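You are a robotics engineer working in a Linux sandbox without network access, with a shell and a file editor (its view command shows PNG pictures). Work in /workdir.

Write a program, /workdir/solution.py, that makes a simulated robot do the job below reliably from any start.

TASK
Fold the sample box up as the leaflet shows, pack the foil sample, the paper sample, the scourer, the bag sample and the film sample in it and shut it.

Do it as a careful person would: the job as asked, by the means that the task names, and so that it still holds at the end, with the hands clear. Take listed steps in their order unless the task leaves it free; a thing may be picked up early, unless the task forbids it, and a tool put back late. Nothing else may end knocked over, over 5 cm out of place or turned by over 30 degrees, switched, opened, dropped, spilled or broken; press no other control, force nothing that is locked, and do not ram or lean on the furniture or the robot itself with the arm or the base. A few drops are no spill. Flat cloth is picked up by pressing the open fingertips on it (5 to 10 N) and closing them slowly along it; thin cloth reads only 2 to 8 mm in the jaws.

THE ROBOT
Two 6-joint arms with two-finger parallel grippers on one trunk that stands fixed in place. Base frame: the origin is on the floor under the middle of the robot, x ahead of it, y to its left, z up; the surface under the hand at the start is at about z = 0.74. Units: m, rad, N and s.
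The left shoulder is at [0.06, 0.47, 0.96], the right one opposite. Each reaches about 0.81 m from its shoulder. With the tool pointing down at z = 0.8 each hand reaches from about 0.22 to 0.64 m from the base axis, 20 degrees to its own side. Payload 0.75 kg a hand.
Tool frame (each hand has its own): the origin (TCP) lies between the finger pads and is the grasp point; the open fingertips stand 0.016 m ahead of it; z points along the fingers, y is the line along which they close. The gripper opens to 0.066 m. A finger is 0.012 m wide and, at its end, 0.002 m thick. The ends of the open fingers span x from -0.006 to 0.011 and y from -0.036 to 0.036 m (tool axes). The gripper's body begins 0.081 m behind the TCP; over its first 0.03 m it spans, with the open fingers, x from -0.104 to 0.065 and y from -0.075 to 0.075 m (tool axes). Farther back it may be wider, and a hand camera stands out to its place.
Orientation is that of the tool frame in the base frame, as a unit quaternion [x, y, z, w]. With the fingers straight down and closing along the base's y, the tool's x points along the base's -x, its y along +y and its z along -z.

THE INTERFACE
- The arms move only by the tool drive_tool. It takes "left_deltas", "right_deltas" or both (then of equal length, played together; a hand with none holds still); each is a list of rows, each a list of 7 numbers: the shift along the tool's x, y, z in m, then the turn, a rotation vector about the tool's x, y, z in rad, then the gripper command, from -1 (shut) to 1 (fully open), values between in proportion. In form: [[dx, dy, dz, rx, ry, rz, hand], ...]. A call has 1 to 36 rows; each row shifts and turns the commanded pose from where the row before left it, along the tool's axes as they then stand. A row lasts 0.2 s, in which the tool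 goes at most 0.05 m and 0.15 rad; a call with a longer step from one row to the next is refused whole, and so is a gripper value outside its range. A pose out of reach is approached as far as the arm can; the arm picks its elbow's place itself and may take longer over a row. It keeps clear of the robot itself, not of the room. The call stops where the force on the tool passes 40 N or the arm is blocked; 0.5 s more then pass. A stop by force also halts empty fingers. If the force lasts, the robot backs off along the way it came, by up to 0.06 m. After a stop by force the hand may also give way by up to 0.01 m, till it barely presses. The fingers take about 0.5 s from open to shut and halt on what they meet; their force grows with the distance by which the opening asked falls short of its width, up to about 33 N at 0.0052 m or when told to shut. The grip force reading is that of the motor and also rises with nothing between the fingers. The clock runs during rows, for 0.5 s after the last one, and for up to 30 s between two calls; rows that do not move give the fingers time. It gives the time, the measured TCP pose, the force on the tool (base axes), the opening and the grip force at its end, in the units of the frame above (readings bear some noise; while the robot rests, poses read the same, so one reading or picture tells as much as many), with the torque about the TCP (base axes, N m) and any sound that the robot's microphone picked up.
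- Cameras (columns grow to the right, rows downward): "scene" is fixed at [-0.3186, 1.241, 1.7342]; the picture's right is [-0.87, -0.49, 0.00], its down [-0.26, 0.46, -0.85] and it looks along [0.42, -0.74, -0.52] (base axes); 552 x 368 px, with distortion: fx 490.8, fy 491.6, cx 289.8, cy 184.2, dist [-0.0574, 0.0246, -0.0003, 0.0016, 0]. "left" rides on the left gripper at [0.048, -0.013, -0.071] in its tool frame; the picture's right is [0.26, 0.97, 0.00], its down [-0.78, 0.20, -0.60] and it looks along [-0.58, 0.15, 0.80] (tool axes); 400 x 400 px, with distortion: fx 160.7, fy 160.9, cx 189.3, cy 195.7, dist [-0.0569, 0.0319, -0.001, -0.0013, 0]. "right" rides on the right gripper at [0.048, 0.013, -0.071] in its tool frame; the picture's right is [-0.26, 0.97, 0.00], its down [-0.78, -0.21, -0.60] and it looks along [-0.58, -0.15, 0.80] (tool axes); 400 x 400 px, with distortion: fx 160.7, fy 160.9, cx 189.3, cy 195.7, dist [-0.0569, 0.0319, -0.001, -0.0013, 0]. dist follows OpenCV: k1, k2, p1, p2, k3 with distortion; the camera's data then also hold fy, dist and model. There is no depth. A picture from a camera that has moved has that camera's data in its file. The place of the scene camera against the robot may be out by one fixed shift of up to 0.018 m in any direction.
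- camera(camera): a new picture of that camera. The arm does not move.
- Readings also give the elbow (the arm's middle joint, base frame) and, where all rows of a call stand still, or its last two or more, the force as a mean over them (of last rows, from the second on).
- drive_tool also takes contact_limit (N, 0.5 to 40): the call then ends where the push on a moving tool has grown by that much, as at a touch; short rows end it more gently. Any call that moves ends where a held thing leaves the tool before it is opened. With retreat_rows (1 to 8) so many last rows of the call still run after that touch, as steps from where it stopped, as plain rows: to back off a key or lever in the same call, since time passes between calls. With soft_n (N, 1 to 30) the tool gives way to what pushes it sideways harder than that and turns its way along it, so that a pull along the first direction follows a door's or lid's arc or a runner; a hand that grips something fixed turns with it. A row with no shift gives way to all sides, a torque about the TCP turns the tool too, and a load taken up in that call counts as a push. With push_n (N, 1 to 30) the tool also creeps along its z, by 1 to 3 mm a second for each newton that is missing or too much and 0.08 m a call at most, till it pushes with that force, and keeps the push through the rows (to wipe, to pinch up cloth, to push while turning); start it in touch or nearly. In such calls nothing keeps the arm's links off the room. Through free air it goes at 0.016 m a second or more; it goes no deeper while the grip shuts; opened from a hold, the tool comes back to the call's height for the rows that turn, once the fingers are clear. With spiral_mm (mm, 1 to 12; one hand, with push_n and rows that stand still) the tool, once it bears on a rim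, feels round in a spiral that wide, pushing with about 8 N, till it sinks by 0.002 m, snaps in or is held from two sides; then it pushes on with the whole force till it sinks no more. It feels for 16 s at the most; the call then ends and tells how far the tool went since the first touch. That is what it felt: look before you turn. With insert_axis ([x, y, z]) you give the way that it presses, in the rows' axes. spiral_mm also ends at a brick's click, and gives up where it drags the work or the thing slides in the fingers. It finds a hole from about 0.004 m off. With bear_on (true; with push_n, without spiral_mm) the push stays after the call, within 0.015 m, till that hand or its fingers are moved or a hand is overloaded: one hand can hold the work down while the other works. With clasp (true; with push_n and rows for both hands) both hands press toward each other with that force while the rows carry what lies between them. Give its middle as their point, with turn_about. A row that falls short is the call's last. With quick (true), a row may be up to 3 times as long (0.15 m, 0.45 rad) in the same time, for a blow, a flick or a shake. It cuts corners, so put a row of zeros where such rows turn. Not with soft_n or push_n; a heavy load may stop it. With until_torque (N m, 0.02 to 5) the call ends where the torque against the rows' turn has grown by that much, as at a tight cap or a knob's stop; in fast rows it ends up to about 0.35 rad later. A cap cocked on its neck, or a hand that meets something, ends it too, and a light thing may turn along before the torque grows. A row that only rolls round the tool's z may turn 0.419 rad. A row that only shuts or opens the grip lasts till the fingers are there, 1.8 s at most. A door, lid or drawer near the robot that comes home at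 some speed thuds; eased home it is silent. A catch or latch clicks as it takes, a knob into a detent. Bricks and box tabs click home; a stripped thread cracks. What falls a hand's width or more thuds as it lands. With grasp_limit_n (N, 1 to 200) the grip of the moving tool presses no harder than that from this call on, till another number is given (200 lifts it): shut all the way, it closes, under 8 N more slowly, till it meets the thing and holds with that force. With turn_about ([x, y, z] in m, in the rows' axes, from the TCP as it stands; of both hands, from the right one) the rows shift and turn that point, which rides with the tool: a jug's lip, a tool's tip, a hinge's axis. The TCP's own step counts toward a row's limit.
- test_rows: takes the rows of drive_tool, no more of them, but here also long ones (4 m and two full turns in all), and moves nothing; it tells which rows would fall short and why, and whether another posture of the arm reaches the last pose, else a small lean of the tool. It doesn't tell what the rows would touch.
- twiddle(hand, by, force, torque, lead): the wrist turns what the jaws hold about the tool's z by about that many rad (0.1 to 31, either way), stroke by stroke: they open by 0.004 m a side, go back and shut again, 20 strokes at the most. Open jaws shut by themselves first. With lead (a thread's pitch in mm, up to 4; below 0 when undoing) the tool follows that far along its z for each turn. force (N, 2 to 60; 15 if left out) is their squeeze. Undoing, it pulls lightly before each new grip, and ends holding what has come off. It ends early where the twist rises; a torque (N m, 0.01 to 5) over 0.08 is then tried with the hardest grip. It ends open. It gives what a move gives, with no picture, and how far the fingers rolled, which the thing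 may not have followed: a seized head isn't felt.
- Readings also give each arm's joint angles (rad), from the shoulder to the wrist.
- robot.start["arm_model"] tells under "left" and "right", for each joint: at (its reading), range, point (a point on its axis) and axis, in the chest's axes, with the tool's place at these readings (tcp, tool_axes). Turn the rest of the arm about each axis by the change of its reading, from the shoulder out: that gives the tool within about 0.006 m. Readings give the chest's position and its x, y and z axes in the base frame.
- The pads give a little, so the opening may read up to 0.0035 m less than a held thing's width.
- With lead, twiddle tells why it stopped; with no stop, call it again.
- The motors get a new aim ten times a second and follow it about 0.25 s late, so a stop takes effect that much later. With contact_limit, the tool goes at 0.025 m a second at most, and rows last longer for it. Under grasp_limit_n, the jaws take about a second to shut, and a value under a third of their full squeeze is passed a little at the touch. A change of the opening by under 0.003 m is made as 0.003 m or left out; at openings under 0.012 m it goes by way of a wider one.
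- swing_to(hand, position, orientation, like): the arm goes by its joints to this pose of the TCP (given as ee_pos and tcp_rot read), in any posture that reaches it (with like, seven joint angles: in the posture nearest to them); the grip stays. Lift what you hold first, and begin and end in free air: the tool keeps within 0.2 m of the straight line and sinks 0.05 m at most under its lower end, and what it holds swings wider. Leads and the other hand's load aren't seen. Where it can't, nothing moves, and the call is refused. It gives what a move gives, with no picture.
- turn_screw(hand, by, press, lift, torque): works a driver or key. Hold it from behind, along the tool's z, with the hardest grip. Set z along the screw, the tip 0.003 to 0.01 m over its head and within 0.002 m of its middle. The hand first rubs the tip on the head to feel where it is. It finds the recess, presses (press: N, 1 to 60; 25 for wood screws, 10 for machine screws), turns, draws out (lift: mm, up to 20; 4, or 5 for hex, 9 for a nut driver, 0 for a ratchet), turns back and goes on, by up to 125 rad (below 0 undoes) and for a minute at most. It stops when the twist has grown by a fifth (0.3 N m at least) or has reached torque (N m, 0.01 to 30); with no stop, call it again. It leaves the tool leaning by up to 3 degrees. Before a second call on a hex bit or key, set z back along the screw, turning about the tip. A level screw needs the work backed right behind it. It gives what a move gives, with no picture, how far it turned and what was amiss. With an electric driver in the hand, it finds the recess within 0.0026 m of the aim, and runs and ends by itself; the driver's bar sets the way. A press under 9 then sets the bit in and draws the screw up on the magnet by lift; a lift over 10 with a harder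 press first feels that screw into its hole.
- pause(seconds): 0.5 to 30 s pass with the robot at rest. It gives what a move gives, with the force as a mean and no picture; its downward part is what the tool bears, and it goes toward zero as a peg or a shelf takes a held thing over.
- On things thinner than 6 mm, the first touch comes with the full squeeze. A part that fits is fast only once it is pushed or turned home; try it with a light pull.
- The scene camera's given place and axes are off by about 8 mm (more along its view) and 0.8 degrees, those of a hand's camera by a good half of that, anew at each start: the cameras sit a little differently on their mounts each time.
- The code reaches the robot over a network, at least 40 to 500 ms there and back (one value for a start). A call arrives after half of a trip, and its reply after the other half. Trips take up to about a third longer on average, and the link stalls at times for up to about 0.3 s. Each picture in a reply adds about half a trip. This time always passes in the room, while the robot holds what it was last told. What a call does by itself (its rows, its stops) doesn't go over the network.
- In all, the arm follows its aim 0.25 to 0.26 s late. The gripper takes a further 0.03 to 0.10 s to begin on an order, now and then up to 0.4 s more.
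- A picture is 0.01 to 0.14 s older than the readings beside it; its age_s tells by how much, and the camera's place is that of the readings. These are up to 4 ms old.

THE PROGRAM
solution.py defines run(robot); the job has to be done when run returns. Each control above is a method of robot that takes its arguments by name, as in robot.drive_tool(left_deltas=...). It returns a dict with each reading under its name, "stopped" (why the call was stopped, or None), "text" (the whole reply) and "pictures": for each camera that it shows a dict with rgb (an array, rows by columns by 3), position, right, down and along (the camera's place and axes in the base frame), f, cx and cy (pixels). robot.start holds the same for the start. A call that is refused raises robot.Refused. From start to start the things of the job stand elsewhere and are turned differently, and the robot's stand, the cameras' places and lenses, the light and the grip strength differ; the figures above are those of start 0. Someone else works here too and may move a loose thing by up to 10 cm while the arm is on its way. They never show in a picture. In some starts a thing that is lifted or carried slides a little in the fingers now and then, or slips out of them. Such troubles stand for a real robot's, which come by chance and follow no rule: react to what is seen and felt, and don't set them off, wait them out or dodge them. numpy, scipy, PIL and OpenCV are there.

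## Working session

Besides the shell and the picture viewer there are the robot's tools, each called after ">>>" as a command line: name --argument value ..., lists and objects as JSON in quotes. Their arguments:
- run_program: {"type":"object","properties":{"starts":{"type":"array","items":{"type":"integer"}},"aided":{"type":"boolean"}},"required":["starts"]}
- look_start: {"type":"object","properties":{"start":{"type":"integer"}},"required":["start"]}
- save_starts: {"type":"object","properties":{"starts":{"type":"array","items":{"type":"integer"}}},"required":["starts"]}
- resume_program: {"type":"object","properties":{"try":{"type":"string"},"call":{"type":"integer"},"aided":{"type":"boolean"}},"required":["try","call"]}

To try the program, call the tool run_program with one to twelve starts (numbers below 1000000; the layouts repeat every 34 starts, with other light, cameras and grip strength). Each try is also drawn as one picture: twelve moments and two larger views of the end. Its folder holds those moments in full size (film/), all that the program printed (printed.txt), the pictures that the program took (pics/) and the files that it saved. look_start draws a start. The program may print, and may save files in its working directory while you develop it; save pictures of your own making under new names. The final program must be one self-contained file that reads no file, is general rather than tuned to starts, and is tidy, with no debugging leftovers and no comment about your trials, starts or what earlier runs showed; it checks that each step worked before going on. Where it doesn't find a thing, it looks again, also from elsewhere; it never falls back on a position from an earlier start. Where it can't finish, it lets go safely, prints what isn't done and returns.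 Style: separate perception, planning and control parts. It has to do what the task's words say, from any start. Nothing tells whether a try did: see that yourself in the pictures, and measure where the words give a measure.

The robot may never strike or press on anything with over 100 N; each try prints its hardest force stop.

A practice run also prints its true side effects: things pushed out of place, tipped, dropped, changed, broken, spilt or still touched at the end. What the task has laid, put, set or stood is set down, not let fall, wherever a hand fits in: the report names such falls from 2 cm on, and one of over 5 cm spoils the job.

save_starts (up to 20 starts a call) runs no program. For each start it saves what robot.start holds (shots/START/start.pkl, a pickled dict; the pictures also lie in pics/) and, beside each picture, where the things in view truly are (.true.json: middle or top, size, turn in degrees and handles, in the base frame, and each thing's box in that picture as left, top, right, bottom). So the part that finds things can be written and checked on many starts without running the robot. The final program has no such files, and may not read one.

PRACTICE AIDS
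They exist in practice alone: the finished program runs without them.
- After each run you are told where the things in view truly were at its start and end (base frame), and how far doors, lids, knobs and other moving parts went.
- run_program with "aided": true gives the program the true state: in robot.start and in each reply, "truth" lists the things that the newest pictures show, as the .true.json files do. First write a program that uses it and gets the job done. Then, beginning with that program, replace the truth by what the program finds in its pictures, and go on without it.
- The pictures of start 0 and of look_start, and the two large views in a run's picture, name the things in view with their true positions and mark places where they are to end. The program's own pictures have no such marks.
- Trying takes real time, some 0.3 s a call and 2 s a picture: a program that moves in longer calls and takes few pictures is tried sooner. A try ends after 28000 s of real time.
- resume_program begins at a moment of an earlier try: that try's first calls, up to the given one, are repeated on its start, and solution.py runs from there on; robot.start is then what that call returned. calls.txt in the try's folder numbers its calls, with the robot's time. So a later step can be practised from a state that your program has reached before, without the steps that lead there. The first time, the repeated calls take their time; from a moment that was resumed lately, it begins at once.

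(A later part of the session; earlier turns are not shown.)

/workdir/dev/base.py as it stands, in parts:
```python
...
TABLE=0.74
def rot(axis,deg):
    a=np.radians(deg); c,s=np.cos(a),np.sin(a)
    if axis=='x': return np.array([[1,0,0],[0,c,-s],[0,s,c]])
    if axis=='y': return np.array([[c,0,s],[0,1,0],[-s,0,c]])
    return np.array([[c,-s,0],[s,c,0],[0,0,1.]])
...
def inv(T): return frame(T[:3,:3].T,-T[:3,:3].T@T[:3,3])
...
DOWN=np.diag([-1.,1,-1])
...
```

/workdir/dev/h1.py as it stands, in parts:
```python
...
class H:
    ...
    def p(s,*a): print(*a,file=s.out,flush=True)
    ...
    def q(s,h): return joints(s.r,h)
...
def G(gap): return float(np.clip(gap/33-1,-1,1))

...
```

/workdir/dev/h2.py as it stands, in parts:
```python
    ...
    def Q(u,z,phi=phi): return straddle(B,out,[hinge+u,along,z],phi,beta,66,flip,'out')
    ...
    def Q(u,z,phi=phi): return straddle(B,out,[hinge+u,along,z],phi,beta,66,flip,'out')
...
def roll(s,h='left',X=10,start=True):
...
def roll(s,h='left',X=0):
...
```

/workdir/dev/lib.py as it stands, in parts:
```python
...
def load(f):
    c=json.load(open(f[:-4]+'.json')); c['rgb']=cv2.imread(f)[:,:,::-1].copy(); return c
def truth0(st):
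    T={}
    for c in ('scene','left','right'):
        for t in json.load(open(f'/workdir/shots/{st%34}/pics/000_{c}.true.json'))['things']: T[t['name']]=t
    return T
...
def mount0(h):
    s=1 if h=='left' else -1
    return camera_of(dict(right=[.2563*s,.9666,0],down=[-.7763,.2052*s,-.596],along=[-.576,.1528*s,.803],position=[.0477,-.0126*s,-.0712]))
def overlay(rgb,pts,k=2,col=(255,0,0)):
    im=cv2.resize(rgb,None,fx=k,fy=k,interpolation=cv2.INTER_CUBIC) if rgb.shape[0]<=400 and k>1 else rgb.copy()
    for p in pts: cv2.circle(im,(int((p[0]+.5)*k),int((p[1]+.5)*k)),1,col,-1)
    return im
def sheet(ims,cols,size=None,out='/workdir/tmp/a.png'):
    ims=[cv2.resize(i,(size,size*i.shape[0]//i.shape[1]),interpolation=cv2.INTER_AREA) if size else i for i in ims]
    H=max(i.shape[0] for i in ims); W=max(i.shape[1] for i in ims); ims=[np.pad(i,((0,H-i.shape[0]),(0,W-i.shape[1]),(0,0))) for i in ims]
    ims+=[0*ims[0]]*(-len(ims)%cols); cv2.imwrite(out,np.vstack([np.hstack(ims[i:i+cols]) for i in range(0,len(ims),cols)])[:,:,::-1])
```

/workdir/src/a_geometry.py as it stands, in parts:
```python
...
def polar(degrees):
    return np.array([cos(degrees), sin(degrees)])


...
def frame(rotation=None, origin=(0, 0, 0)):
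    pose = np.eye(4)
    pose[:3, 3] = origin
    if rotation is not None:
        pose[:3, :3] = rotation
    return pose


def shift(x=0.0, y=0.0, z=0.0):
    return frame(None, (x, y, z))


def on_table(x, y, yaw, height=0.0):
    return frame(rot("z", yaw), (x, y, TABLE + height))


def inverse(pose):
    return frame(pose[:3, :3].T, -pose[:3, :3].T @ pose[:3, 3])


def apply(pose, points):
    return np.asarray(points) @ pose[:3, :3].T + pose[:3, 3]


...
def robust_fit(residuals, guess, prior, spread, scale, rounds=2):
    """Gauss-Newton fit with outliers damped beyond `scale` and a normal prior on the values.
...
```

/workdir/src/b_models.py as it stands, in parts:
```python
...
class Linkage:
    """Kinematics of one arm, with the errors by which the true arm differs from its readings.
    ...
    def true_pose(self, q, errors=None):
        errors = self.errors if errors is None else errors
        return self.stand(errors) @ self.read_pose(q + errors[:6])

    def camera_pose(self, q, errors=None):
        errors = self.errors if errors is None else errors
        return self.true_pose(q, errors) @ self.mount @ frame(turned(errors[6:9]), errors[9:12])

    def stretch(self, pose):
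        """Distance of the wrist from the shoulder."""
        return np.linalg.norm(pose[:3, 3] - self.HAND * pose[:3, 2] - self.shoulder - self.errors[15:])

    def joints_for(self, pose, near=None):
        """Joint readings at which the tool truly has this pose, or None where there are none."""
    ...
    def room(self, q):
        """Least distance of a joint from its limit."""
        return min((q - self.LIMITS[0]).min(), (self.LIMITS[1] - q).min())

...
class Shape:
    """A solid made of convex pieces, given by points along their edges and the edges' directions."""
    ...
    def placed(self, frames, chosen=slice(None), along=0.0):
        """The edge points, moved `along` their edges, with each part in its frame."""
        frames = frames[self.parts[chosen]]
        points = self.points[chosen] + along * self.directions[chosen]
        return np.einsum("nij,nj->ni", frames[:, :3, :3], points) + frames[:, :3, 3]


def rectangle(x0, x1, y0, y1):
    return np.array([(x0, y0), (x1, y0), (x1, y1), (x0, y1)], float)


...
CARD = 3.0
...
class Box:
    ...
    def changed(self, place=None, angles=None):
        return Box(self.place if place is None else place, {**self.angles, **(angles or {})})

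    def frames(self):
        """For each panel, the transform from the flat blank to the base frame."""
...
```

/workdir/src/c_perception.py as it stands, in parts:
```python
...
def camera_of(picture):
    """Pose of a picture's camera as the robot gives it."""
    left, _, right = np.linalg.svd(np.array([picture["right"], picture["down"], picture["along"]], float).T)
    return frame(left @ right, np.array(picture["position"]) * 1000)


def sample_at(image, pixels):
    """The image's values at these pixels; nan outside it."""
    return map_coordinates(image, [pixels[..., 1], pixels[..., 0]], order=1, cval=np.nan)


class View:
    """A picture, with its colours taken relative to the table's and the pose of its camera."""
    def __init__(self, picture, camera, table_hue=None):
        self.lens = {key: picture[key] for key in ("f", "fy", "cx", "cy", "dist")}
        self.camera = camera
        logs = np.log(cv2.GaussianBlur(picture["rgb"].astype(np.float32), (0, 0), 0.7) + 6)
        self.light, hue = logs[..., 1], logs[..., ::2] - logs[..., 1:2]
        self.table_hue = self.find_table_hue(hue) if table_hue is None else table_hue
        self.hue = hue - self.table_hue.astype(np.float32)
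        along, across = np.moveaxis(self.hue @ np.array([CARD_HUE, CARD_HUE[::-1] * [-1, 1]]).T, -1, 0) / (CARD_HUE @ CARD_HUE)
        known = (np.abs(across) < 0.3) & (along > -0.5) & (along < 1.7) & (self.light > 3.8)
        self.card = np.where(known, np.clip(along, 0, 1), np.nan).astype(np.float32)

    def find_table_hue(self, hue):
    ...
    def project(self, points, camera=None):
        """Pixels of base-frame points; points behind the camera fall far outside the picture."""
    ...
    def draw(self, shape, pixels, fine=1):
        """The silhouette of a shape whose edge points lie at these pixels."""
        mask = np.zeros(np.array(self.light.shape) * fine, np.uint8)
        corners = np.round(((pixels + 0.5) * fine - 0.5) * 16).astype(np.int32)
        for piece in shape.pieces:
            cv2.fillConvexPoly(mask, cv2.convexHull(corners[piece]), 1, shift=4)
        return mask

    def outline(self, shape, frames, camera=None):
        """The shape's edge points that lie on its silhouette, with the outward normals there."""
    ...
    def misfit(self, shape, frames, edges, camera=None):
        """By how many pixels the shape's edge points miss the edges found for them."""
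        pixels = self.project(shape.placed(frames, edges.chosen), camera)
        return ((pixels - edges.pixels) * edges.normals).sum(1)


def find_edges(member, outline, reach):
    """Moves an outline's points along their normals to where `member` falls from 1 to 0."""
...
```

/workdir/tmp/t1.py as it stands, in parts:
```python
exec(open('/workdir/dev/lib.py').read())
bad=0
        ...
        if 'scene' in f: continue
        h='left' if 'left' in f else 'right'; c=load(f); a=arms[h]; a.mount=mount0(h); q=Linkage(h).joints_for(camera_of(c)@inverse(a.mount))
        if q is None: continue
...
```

```bash
cd /workdir; cat > src/d_planning.py <<'E'
# ======================================================================================================
# Planning
# ======================================================================================================

OPEN = 66.0                 # widest opening of the jaws
TIP = 16.0                  # the fingertips stand this far ahead of the tool's origin
TIP_EDGES = (-0.5, 8.5)     # their extent along the tool's x
TIP_MIDDLE = 4.0


def aim(azimuth, lean, spin=0):
    """Tool orientation with the fingers leaning from straight down toward an azimuth, spun about themselves."""
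    return rot("z", azimuth) @ rot("y", -lean) @ DOWN @ rot("z", spin)


def fingertip_at(base, point, rotation, x=TIP_MIDDLE, y=0.0):
    """Tool pose that puts the spot (x, y) of the fingertips' plane on a point; both given in the frame `base`."""
    return base @ frame(rotation, point) @ shift(-x, -y, -TIP)


def lowest_edge(rotation):
    """Where along the tool's x the fingertip comes lowest."""
    slope = rotation[2, 0]
    return TIP_MIDDLE if abs(slope) < 0.02 else TIP_EDGES[int(slope < 0)]


def straddle(base, outward, point, tilt, gap, flip, finger, lean=0):
    """Tool pose with the jaws open along the direction `outward` of the frame `base`.

    The tip of the inner (-1) or outer (1) finger lies at `point` = (outward, sideways, up). `tilt` raises
    the outer finger, `lean` turns the tool about the jaws' line, and `flip` picks one of the two spins.
    """
    rotation = rot("y", -tilt) @ rot("x", lean) @ np.array([[0, flip, 0], [flip, 0, 0], [0, 0, -1.0]])
    return fingertip_at(base @ frame(rot("z", outward)), point, rotation, lowest_edge(rotation), finger * flip * (gap + 1) / 2)


def gripper_points(gap):
    """Points on the gripper's surface, in the tool frame."""
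    points = []
    for back in (0, 6, 13, 22, 33, 47, 63, 85):
        spread = min(back, 63) / 63
        for x in np.linspace(-0.5 - 26 * spread, 8.5 + 22 * spread, 3):
            points += [(x, side * (gap / 2 + depth), TIP - back) for side in (1, -1) for depth in (0, 2 + 29 * spread)]
    points += itertools.product((-22, 22), np.linspace(-75, 75, 7), (-77, -100))
    points += itertools.product((45, 65), (-22, 0, 22), (-66, -100))
    points += itertools.product((-60, -88, -115), (-28, 0, 28), (-95, -138))
    points += [(*(38 * polar(angle)), z) for angle in range(0, 360, 45) for z in (-130, -165, -200, -230)]
    return np.array(points, float)


def view_pose(target, rotation, height):
    """Tool pose whose camera, free of the fingers, looks along them at a target `height` ahead of the tool."""
    return frame(rotation, np.array(target) - rotation @ [40, 0, height])


E
cat > tmp/design.py <<'E'
exec(open('/workdir/dev/lib.py').read())
rng=np.random.default_rng(0); h='right'; a=Linkage(h); a.mount=mount0(h); c=load('shots/28/pics/000_right.png'); v=View(c,camera_of(c)); free=(cv2.erode((v.light>3.9).astype(np.uint8),np.ones((9,9)))).astype(float); free[250:]=0
GP=gripper_points(66); S=np.r_[200,200,50,Linkage.ERROR_SPREAD]
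def J(f):
    r=f(np.zeros(21)); return np.stack([(f(e*1e-4*S)-r)/1e-4 for e in np.eye(21)],-1)
def info(q,place):
    b=Box(place); o=v.outline(b.shape,b.frames(),a.camera_pose(q)); ok=np.nan_to_num(sample_at(free,o.pixels))>.9
    e=Edges(o.chosen[ok],o.pixels[ok],o.normals[ok])
    if ok.sum()<45: return None
    j=J(lambda x:v.misfit(b.shape,b.changed(b.place+x[:3]).frames(),e,a.camera_pose(q,x[3:])))
    # correlated errors: joint play of 1 mrad
    jq=j[:,3:9]/S[3:9]*0.0012; H=j.T@j; G=j.T@jq; return H-G@np.linalg.solve(np.eye(6)+jq.T@jq,G.T),ok.sum()
work=[]
while len(work)<150:
    T=frame(aim(rng.uniform(20,130),rng.choice([0,10,25,35,55,75]),rng.uniform(-180,180)),[rng.uniform(290,500),rng.uniform(-330,200),rng.uniform(755,830)]); q=a.joints_for(T)
    if q is None or a.stretch(T)>560: continue
    work.append(J(lambda x:apply(inverse(on_table(*(np.array([400,15,0])+x[:3])))@a.true_pose(q,x[3:]),[4,0,16])))
W=np.concatenate(work); Q=W.T@W/len(work)
C=[]
while len(C)<260:
    k=(int(rng.integers(30,49)*10),int(rng.integers(-25,16)*10),int(rng.choice([90,120,160,200,250,300])),int(rng.integers(-2,11)*15),int(rng.choice([0,15,30,45,60])),int(rng.integers(-12,12)*15))
    T=frame(aim(*k[3:]),[k[0],k[1],TABLE+k[2]]); q=a.joints_for(T)
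    if q is None or a.stretch(T)>560 or a.room(q)<.25 or q[4]<.35: continue
    P=apply(T,GP)
    if P[:,2].min()<TABLE+65 or P[:,0].max()>545 or P[:,0].min()<215 or P[:,1].max()>190: continue
    I=[info(q,p) for p in ((400,15,0),(350,-40,15),(440,60,-25))]
    if any(i is None for i in I): continue
    C.append((k,q,[i[0] for i in I],min(i[1] for i in I)))
cost=lambda sel:np.mean([np.sqrt(np.trace(Q@np.linalg.inv(np.eye(21)+sum(C[i][2][m] for i in sel)))) for m in range(3)])
sel=[]
for n in range(10):
    sel.append(min((i for i in range(len(C)) if i not in sel),key=lambda i:cost(sel+[i])))
    for r in range(len(sel)):
        o=sel[:r]+sel[r+1:]; sel[r]=min((i for i in range(len(C)) if i not in o),key=lambda i:cost(o+[i]))
    print(n+1,round(cost(sel),2),end='; ')
print()
for i in sorted(sel,key=lambda i:C[i][1][5]): print(C[i][0],C[i][1],C[i][3])
E
time python3 tmp/design.py
```

```text
1 17.18; 2 7.45; 3 4.22; 4 3.88; 5 3.71; 6 3.64; 7 3.58; 8 3.55; 9 3.52; 10 3.5; 
(300, 10, 160, 150, 45, 0) [ 0.85  0.81  1.04  0.77  1.51 -1.91] 45
(430, -100, 200, -15, 0, -165) [ 0.79  0.63  1.04  0.    1.48 -1.83] 160
(470, -240, 90, 90, 30, 0) [ 0.31  0.51  1.75  0.69  0.84 -1.72] 100
(400, -60, 160, -30, 45, 165) [ 1.15  0.73  1.18 -0.8   1.4  -1.52] 102
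(320, 140, 160, 75, 45, 30) [1.13 0.72 1.21 0.29 0.45 0.13] 49
(320, -240, 120, 75, 60, -165) [0.28 0.21 2.58 1.89 0.9  0.65] 150
(360, -200, 250, 45, 30, 90) [ 0.72 -0.12  2.04  0.05  0.7   1.47] 122
(410, -250, 120, 90, 60, -135) [0.13 0.44 2.09 1.35 1.07 1.49] 150
(340, -80, 120, 150, 60, -135) [0.61 0.86 1.23 0.91 1.63 1.69] 59
(450, -100, 90, 15, 60, 0) [ 0.97  0.6   1.92 -1.98  0.66  2.47] 66
real	0m12.743s
user	0m12.821s
sys	0m0.060s
```

```bash
cd /workdir; python3 - <<'E'
s=open('tmp/design.py').read()
s=s.replace("work.append(J(lambda x:apply(inverse(on_table(*(np.array([400,15,0])+x[:3])))@a.true_pose(q,x[3:]),[4,0,16])))","work.append([J(lambda x:apply(inverse(on_table(*(np.array(p)+x[:3])))@a.true_pose(q,x[3:]),[4,0,16])) for p in ((400,15,0),(350,-40,15),(440,60,-25))])")
s=s.replace("W=np.concatenate(work); Q=W.T@W/len(work)","Q=[np.einsum('nki,nkj->ij',w,w)/len(work) for w in np.swapaxes(work,0,1)]").replace("np.trace(Q@","np.trace(Q[m]@").replace("len(C)<260","len(C)<500").replace("ok.sum()<45","ok.sum()<70").replace("a.room(q)<.25 or q[4]<.35","a.room(q)<.25 or q[4]<.35 or abs(q[3])>1.5")
open('tmp/design.py','w').write(s)
E
time python3 tmp/design.py
```

```text
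1 16.59; 2 6.26; 3 2.19; 4 1.62; 5 1.3; 6 1.11; 7 1.02; 8 0.95; 9 0.89; 10 0.84; 
(310, -170, 90, 120, 45, -15) [ 0.51  0.44  2.04  1.01  0.99 -2.57] 108
(450, -150, 90, 150, 15, -15) [ 0.59  0.75  1.22  0.24  1.3  -2.37] 74
(400, -60, 160, -30, 45, 165) [ 1.15  0.73  1.18 -0.8   1.4  -1.52] 102
(360, -250, 300, 90, 60, 30) [ 0.16 -0.1   2.09  1.13  1.24 -1.36] 128
(320, -250, 200, 75, 0, 30) [ 0.7   0.02  1.96  0.    1.16 -0.08] 196
(300, 10, 120, 90, 45, 90) [ 0.95  0.47  1.82  1.22  0.45 -0.08] 84
(340, -90, 300, 150, 60, -180) [0.6  0.62 1.06 0.97 1.9  1.24] 89
(370, 60, 300, 45, 45, 45) [ 1.12  0.43  1.23 -0.34  0.76  1.28] 75
(340, -250, 120, 45, 15, 90) [0.65 0.08 2.23 0.07 0.58 1.38] 74
(410, -250, 120, 90, 60, -135) [0.13 0.44 2.09 1.35 1.07 1.49] 150
real	0m23.690s
user	0m23.803s
sys	0m0.060s
```

```bash
cd /workdir; cat > tmp/design2.py <<'E'
src=open('/workdir/tmp/design.py').read().split('sel=[]')[0].replace("[90,120,160,200,250,300]","[110,140,170,200,250,300]")
import sys
if sys.argv[1]=='left':
    src=src.replace("h='right'","h='left'").replace("shots/28/pics/000_right","shots/14/pics/000_left").replace("rng.uniform(20,130)","-rng.uniform(20,130)").replace("rng.uniform(-330,200)","rng.uniform(-100,250)").replace("rng.integers(-25,16)","rng.integers(-14,26)").replace("int(rng.integers(-2,11)*15)","-int(rng.integers(-2,11)*15)").replace("P[:,1].max()>190","P[:,1].min()<-190")
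exec(src)
s=1 if h=='left' else -1
k0=(420,60*s,280,0,0,0); q0=a.joints_for(frame(aim(0,0,0),[420,60*s,TABLE+280]))
if q0 is None or 1: k0=(380,70*s,270,0,0,0); q0=a.joints_for(frame(aim(0,0,0),[380,70*s,TABLE+270]))
print(a.stretch(a.true_pose(q0)))
C.append((k0,q0,[info(q0,p)[0] for p in ((400,15,0),(350,-40,15),(440,60,-25))],0)); sel=[len(C)-1]
for n in range(9):
    sel.append(min((i for i in range(len(C)) if i not in sel),key=lambda i:cost(sel+[i])))
    for r in range(1,len(sel)):
        o=sel[:r]+sel[r+1:]; sel[r]=min((i for i in range(len(C)) if i not in o),key=lambda i:cost(o+[i]))
print(cost(sel))
def edge(i,j):
    P=np.vstack([apply(a.true_pose(C[i][1]*(1-t)+C[j][1]*t),GP) for t in np.linspace(0,1,12)])
    return np.abs(C[i][1]-C[j][1]).max()+10*(P[:,2].min()<TABLE+65 or P[:,0].max()>550 or P[:,0].min()<205 or (-s*P[:,1]).max()>200),P[:,2].min()-TABLE,P[:,0].max(),P[:,0].min()
E={(i,j):edge(i,j) for i in sel for j in sel}
best=min(((sel[0],)+p for p in itertools.permutations(sel[1:])),key=lambda p:sum(E[e][0] for e in zip(p,p[1:])))
print([C[i][0] for i in best]); print([round(E[e][0],1) for e in zip(best,best[1:])],[C[i][3] for i in best])
E
python3 tmp/design2.py left & python3 tmp/design2.py right > tmp/o; wait; cat tmp/o
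```

```text
569.9123090441196
0.8273701193478997
[(380, 70, 270, 0, 0, 0), (300, -60, 200, -90, 30, -180), (360, 230, 300, -60, 60, -165), (460, 220, 140, -90, 45, -150), (310, 110, 170, -135, 60, -165), (310, 60, 200, -150, 60, -15), (390, 160, 110, -120, 60, 0), (320, 220, 110, -75, 30, 30), (440, 30, 170, 0, 60, 135), (460, 70, 110, -15, 45, -180)]
[np.float64(1.6), np.float64(1.2), np.float64(0.8), np.float64(0.5), np.float64(2.5), np.float64(0.5), np.float64(0.9), np.float64(2.2), np.float64(1.1)] [0, np.int64(116), np.int64(305), np.int64(142), np.int64(123), np.int64(85), np.int64(163), np.int64(189), np.int64(81), np.int64(90)]
569.9123090441196
0.8459405691539942
[(380, -70, 270, 0, 0, 0), (340, -90, 300, 150, 60, -180), (410, -250, 140, 90, 60, -135), (340, -250, 140, 45, 15, 90), (300, 10, 140, 90, 45, 90), (380, -230, 110, 90, 60, 105), (320, -10, 110, 120, 60, 15), (450, -150, 110, 150, 15, -15), (400, -60, 170, -30, 45, 165), (460, -190, 300, 0, 45, -105)]
[np.float64(1.0), np.float64(1.0), np.float64(1.3), np.float64(1.4), np.float64(0.7), np.float64(1.2), np.float64(1.0), np.float64(1.0), np.float64(0.9)] [0, np.int64(89), np.int64(158), np.int64(84), np.int64(92), np.int64(85), np.int64(76), np.int64(98), np.int64(102), np.int64(70)]
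```

```bash
cd /workdir; grep -h "STOP" runs/*/out.txt | cut -c1-150 | sort | uniq -c | sort -rn | head -8; python3 - <<'E'
import pickle,glob
seen=set()
for f in sorted(glob.glob('/workdir/runs/0[5-8]*/log.pkl')):
    try: L=pickle.load(open(f,'rb'))
    except Exception: continue
    for e in L:
        r=e[2]; k=(e[0],(r.get('stopped') or '')[:25],'reach' in r['text'],'heard' in r['text'])
        if k not in seen:
            seen.add(k); print(k,list(r)[:4], (r.get('stopped') or '')[:200], [l[:200] for l in r['text'].split('\n') if 'reach' in l or 'heard' in l])
E
```

```text
      3 STOP stopped in row 4 (left hand): the force on the tool passed its limit at 40 N (the readings are from after the stop); the commanded pose is now th
      3 STOP stopped in row 2 (right hand): the force on the tool passed its limit at 40 N (the readings are from after the stop); the commanded pose is now t
      3 STOP stopped in row 2 (left hand): the force on the tool passed its limit at 40 N (the readings are from after the stop); the commanded pose is now th
      3 STOP stopped in row 1 (left hand): the held thing left the tool; the commanded pose is now the measured one []
      2 STOP stopped in row 7 (left hand): the force on the tool passed its limit at 40 N (the readings are from after the stop); the commanded pose is now th
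      2 STOP stopped in row 4 (left hand): the held thing left the tool;  []
      2 STOP stopped in row 3 (left hand): the force on the tool passed its limit at 40 N (the readings are from after the stop); the commanded pose is now th
      2 STOP stopped in row 2 (left hand): the held thing left the tool; the commanded pose is now the measured one []
('camera', '', False, False) ['stopped', 'text', 'taken', 'truth']  []
('drive_tool', '', False, False) ['stopped', 'text', 'time', 'left_ee_pos']  []
('drive_tool', 'stopped in row 4 (left ha', False, False) ['stopped', 'text', 'time', 'left_ee_pos'] stopped in row 4 (left hand): the force on the tool passed its limit at 40 N (the readings are from after the stop); the commanded pose is now the measured one []
('swing_to', '', False, False) ['stopped', 'text', 'time', 'left_ee_pos']  []
('drive_tool', '', True, False) ['stopped', 'text', 'time', 'left_ee_pos']  ['right hand out of reach, approached as far as the arm can: row 5 (row 5: the arm would meet the other arm; short by 0.016 m and 0.0 rad)']
('drive_tool', 'stopped in row 2 (left ha', False, False) ['stopped', 'text', 'time', 'left_ee_pos'] stopped in row 2 (left hand): the held thing left the tool; the commanded pose is now the measured one []
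('drive_tool', 'stopped in row 1 (left ha', False, False) ['stopped', 'text', 'time', 'left_ee_pos'] stopped in row 1 (left hand): the held thing left the tool; the commanded pose is now the measured one []
('drive_tool', '', False, True) ['stopped', 'text', 'time', 'left_ee_pos']  ['heard: click, click']
('drive_tool', 'stopped in row 3 (left ha', False, False) ['stopped', 'text', 'time', 'left_ee_pos'] stopped in row 3 (left hand): the force on the tool passed its limit at 40 N (the readings are from after the stop); the commanded pose is now the measured one []
('drive_tool', 'stopped in row 7 (left ha', False, False) ['stopped', 'text', 'time', 'left_ee_pos'] stopped in row 7 (left hand): the force on the tool passed its limit at 40 N (the readings are from after the stop); the commanded pose is now the measured one []
('drive_tool', 'stopped in row 7 (right h', False, False) ['stopped', 'text', 'time', 'left_ee_pos'] stopped in row 7 (right hand): the force on the tool passed its limit at 40 N (the readings are from after the stop) (hand on the other arm); the commanded pose is now the measured one []
('pause', '', False, False) ['stopped', 'text', 'time', 'left_ee_pos']  []
```

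```bash
cd /workdir; cat >> src/b_models.py <<'E'
class Kind:
    """One of the things to pack: its size, its hand, its telling colour and its place in the box."""

    def __init__(self, name, size, rolled, hand, hues, share, slot):
        self.name, self.hand, self.hues, self.share, self.slot = name, hand, hues, share, slot
        self.length, self.width, self.height = self.size = np.array(size, float)
        section = rectangle(-0.5, 0.5, -0.5, 0.5) if not rolled else polar(np.arange(0, 360, 30)).T / 2
        self.shape = Shape([(0, section * self.size[1:], -self.length / 2, self.length / 2)], 4)
        self.shape.points, self.shape.directions = np.roll(self.shape.points, 1, 1), np.roll(self.shape.directions, 1, 1)

    def pose(self, place, base=0.0):
        """Pose of its middle, x along its length, when it lies at a place `base` above the table."""
        return on_table(*place, base + self.height / 2)


# hues: bounds of log(R/G) and of log(B/G) against the table's; share: how much of the thing has that colour;
# slot: x and y in the box frame, and the height of what it lies on.
KINDS = [
    Kind("foil sample", (140, 34, 22), False, "left", ((0.40, 1.6), (-0.9, 0.3)), 0.4, (62, -6, CARD)),
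    Kind("paper sample", (140, 34, 22), False, "left", ((-1.2, 0.02), (-3.0, -0.25)), 0.4, (19, -6, CARD)),
    Kind("scourer", (70, 42, 22), False, "right", ((-1.6, 0.05), (0.36, 2.0)), 0.4, (41, -20, CARD + 22)),
    Kind("bag sample", (135, 26, 26), True, "right", ((-0.9, -0.10), (0.05, 0.34)), 0.2, (-25, -6, CARD)),
    Kind("film sample", (135, 26, 26), True, "right", ((0.10, 0.42), (-2.5, -0.30)), 0.08, (-64, -6, CARD)),
]


E
python3 - <<'E'
s=open('/workdir/src/c_perception.py').read()
s=s.replace('''        self.light, hue = logs[..., 1], logs[..., ::2] - logs[..., 1:2]
''','''        self.light, hue = logs.max(2), logs[..., ::2] - logs[..., 1:2]
''').replace('''        known = (np.abs(across) < 0.3) & (along > -0.5) & (along < 1.7) & (self.light > 3.8)
        self.card = np.where(known, np.clip(along, 0, 1), np.nan).astype(np.float32)
''','''        lit = self.light > 3.9
        known = lit & (np.abs(across) < 0.3) & (along > -0.5) & (along < 1.7)
        self.card = np.where(known, np.clip(along, 0, 1), np.nan).astype(np.float32)
        strangeness = np.hypot(across, along - np.clip(along, 0, 1.2))
        self.other = np.where(lit, np.clip((strangeness - 0.15) / 0.3, 0, 1), np.nan).astype(np.float32)

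    def coloured(self, kind):
        """Where the picture has the colour that tells this kind of sample."""
        low, high = np.array(kind.hues).T
        return (((self.hue > low) & (self.hue < high)).all(2) & (self.light > 3.9)).astype(np.float32)
''')
s+='''def track_box(views, box, loose):
    """Refits the box's place and the creases in `loose`, each of which is sought within its range of angles."""
    votes = [np.nan_to_num(2 * view.card - 1) for view in views]

    def cover(box):
        points = box.shape.placed(box.frames())
        return sum(vote[view.draw(box.shape, view.project(points)) > 0].sum() for view, vote in zip(views, votes))

    def varied(values):
        return box.changed(values[:3], dict(zip(loose, values[3:])))

    for name, (low, high) in loose.items():
        expected = box.angles[name]
        box = max((box.changed(angles={name: angle}) for angle in np.arange(low, high + 1, 4)),
                  key=lambda trial: cover(trial) - abs(trial.angles[name] - expected))
    values = prior = np.r_[box.place, [box.angles[name] for name in loose]]
    for reach in (10, 7, 5, 3, 3):
        found = [find_edges(view.card, view.outline(box.shape, varied(values).frames()), reach) for view in views]

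        def misfits(values):
            frames = varied(values).frames()
            return np.concatenate([view.misfit(box.shape, frames, edges) for view, edges in zip(views, found)])

        values, doubt = robust_fit(misfits, values, prior, [8, 8, 3] + [8] * len(loose), max(0.6, reach / 4))
    return varied(values), doubt


def search_sample(view, kind, area, base=0.0):
    """The best place for a sample within an area (x0, x1, y0, y1), and its score from 0 to 2."""
    cell, rim = 4, 100
    xs, ys = np.arange(area[0] - rim, area[1] + rim, cell), np.arange(area[2] - rim, area[3] + rim, cell)
    pixels = view.project(np.stack(np.meshgrid(xs, ys, TABLE + base + 0.6 * kind.height, indexing="ij"), -1)[:, :, 0])
    other, colour = (np.nan_to_num(sample_at(image, pixels)) for image in (view.other, view.coloured(kind)))
    offsets, inside = np.moveaxis(np.mgrid[-96:97:cell, -96:97:cell], 0, -1), np.s_[rim // cell:-rim // cell]
    best = (-1.0, None)
    for yaw in range(0, 180, 6):
        beyond = (np.abs(offsets @ rot("z", yaw)[:2, :2]) - kind.size[:2] / 2).max(2)
        body, ring = (mask / mask.sum() for mask in (beyond < 0, (beyond > 6) & (beyond < 20)))
        score = (cv2.filter2D(other, -1, body - ring) + np.minimum(cv2.filter2D(colour, -1, body) / kind.share, 1))[inside, inside]
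        i, j = np.unravel_index(score.argmax(), score.shape)
        if score[i, j] > best[0]:
            best = (float(score[i, j]), np.array([xs[inside][i], ys[inside][j], yaw], float))
    return best


def fit_sample(view, kind, pose_of, values, spread):
    """Refines the values from which `pose_of` gives a sample's pose, by the sample's outline."""
    prior = values
    for reach in (12, 8, 5, 4):
        edges = find_edges(view.other, view.outline(kind.shape, pose_of(values)[None]), reach)
        if len(edges.chosen) < 8:
            break
        values, _ = robust_fit(lambda v: view.misfit(kind.shape, pose_of(v)[None], edges), values, prior, spread, reach / 4)
    return values


def find_sample(views, kind, area, base=0.0):
    """The place (x, y, yaw) of a sample within an area, from the view that shows it best; None if none does."""
    (score, place), view = max(((search_sample(view, kind, area, base), view) for view in views), key=lambda hit: hit[0][0])
    if score < 1.3:
        return None
    return fit_sample(view, kind, lambda place: kind.pose(place, base), place, [8, 8, 6])


'''
open('/workdir/src/c_perception.py','w').write(s)
E
cat > tmp/t2.py <<'E'
exec(open('/workdir/dev/lib.py').read())
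res={k.name:[] for k in KINDS}; ims=[]
for st in range(34):
    T=truth0(st)
    for cam in ('left','right'):
        c=load(f'shots/{st}/pics/000_{cam}.png'); v=View(c,camera_of(c)); pts=[]
        for k in KINDS:
            if k.hand!=cam: continue
            sc,p=search_sample(v,k,(200,760,140,520) if cam=='left' else (200,760,-660,-220))
            if k.name not in T: continue
            t=T[k.name]; d=np.hypot(p[0]-t['centre'][0]*1000,p[1]-t['centre'][1]*1000); res[k.name].append((sc,d,st))
            if sc>1.3: p=fit_sample(v,k,k.pose,p,[8,8,6]); pts+=list(v.outline(k.shape,k.pose(p)[None]).pixels)
        if st in(3,14,15,28,20,5): ims.append(overlay(c['rgb'][:260],pts))
for n,r in res.items():
    r=np.array(r); print(n,'right:',np.sort(r[r[:,1]<90,0]).round(1)); print('   wrong:',[(round(a,1),int(c)) for a,b,c in r[r[:,1]>=90].tolist()])
sheet([i for i in ims[:2]+ims[3:4]+ims[5:8]],2,700)
E
time python3 tmp/t2.py
```

```text
foil sample right: [0.8 1.  1.2 1.2 1.2 1.3 1.3 1.4 1.4 1.5 1.5 1.5 1.6 1.6 1.6 1.6 1.7 1.7 1.7 1.7 1.7 1.7 1.8 1.8 1.8 1.8 1.8 1.8 1.8 1.9 1.9 1.9 1.9]
   wrong: [(0.7, 33)]
paper sample right: [1.3 1.4 1.5 1.5 1.5 1.5 1.6 1.6 1.6 1.6 1.6 1.6 1.6 1.6 1.6 1.6 1.6 1.7 1.7 1.7 1.7 1.7 1.8 1.8 1.8 1.8 1.9 1.9]
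   wrong: [(1.4, 5), (0.9, 6), (0.9, 15), (0.7, 19), (1.8, 22), (0.7, 29)]
scourer right: [0.6 0.8 1.3 1.5 1.7 1.7 1.7 1.7 1.7 1.7 1.7 1.7 1.8 1.8 1.8 1.8 1.8 1.8 1.8 1.8 1.8 1.8 1.8 1.9 1.9 1.9 1.9 1.9 1.9 1.9 1.9]
   wrong: [(0.6, 4), (0.5, 7)]
bag sample right: [0.9 1.  1.2 1.2 1.3 1.3 1.5 1.5 1.5 1.5 1.6 1.6 1.6 1.6 1.6 1.6 1.7 1.7 1.7 1.7 1.7 1.7 1.7 1.7 1.7 1.7 1.7 1.8 1.8 1.8 1.8 1.8 1.8 1.8]
   wrong: []
film sample right: [1.  1.5 1.5 1.6 1.6 1.6 1.6 1.7 1.7 1.8 1.8 1.8 1.8 1.8 1.8 1.8 1.8 1.8 1.8 1.8 1.8 1.8 1.8 1.8 1.8 1.9 1.9 1.9 1.9 1.9 1.9]
   wrong: [(0.5, 2), (0.8, 7), (0.8, 17)]
real	0m21.976s
user	0m21.819s
sys	0m0.184s
```

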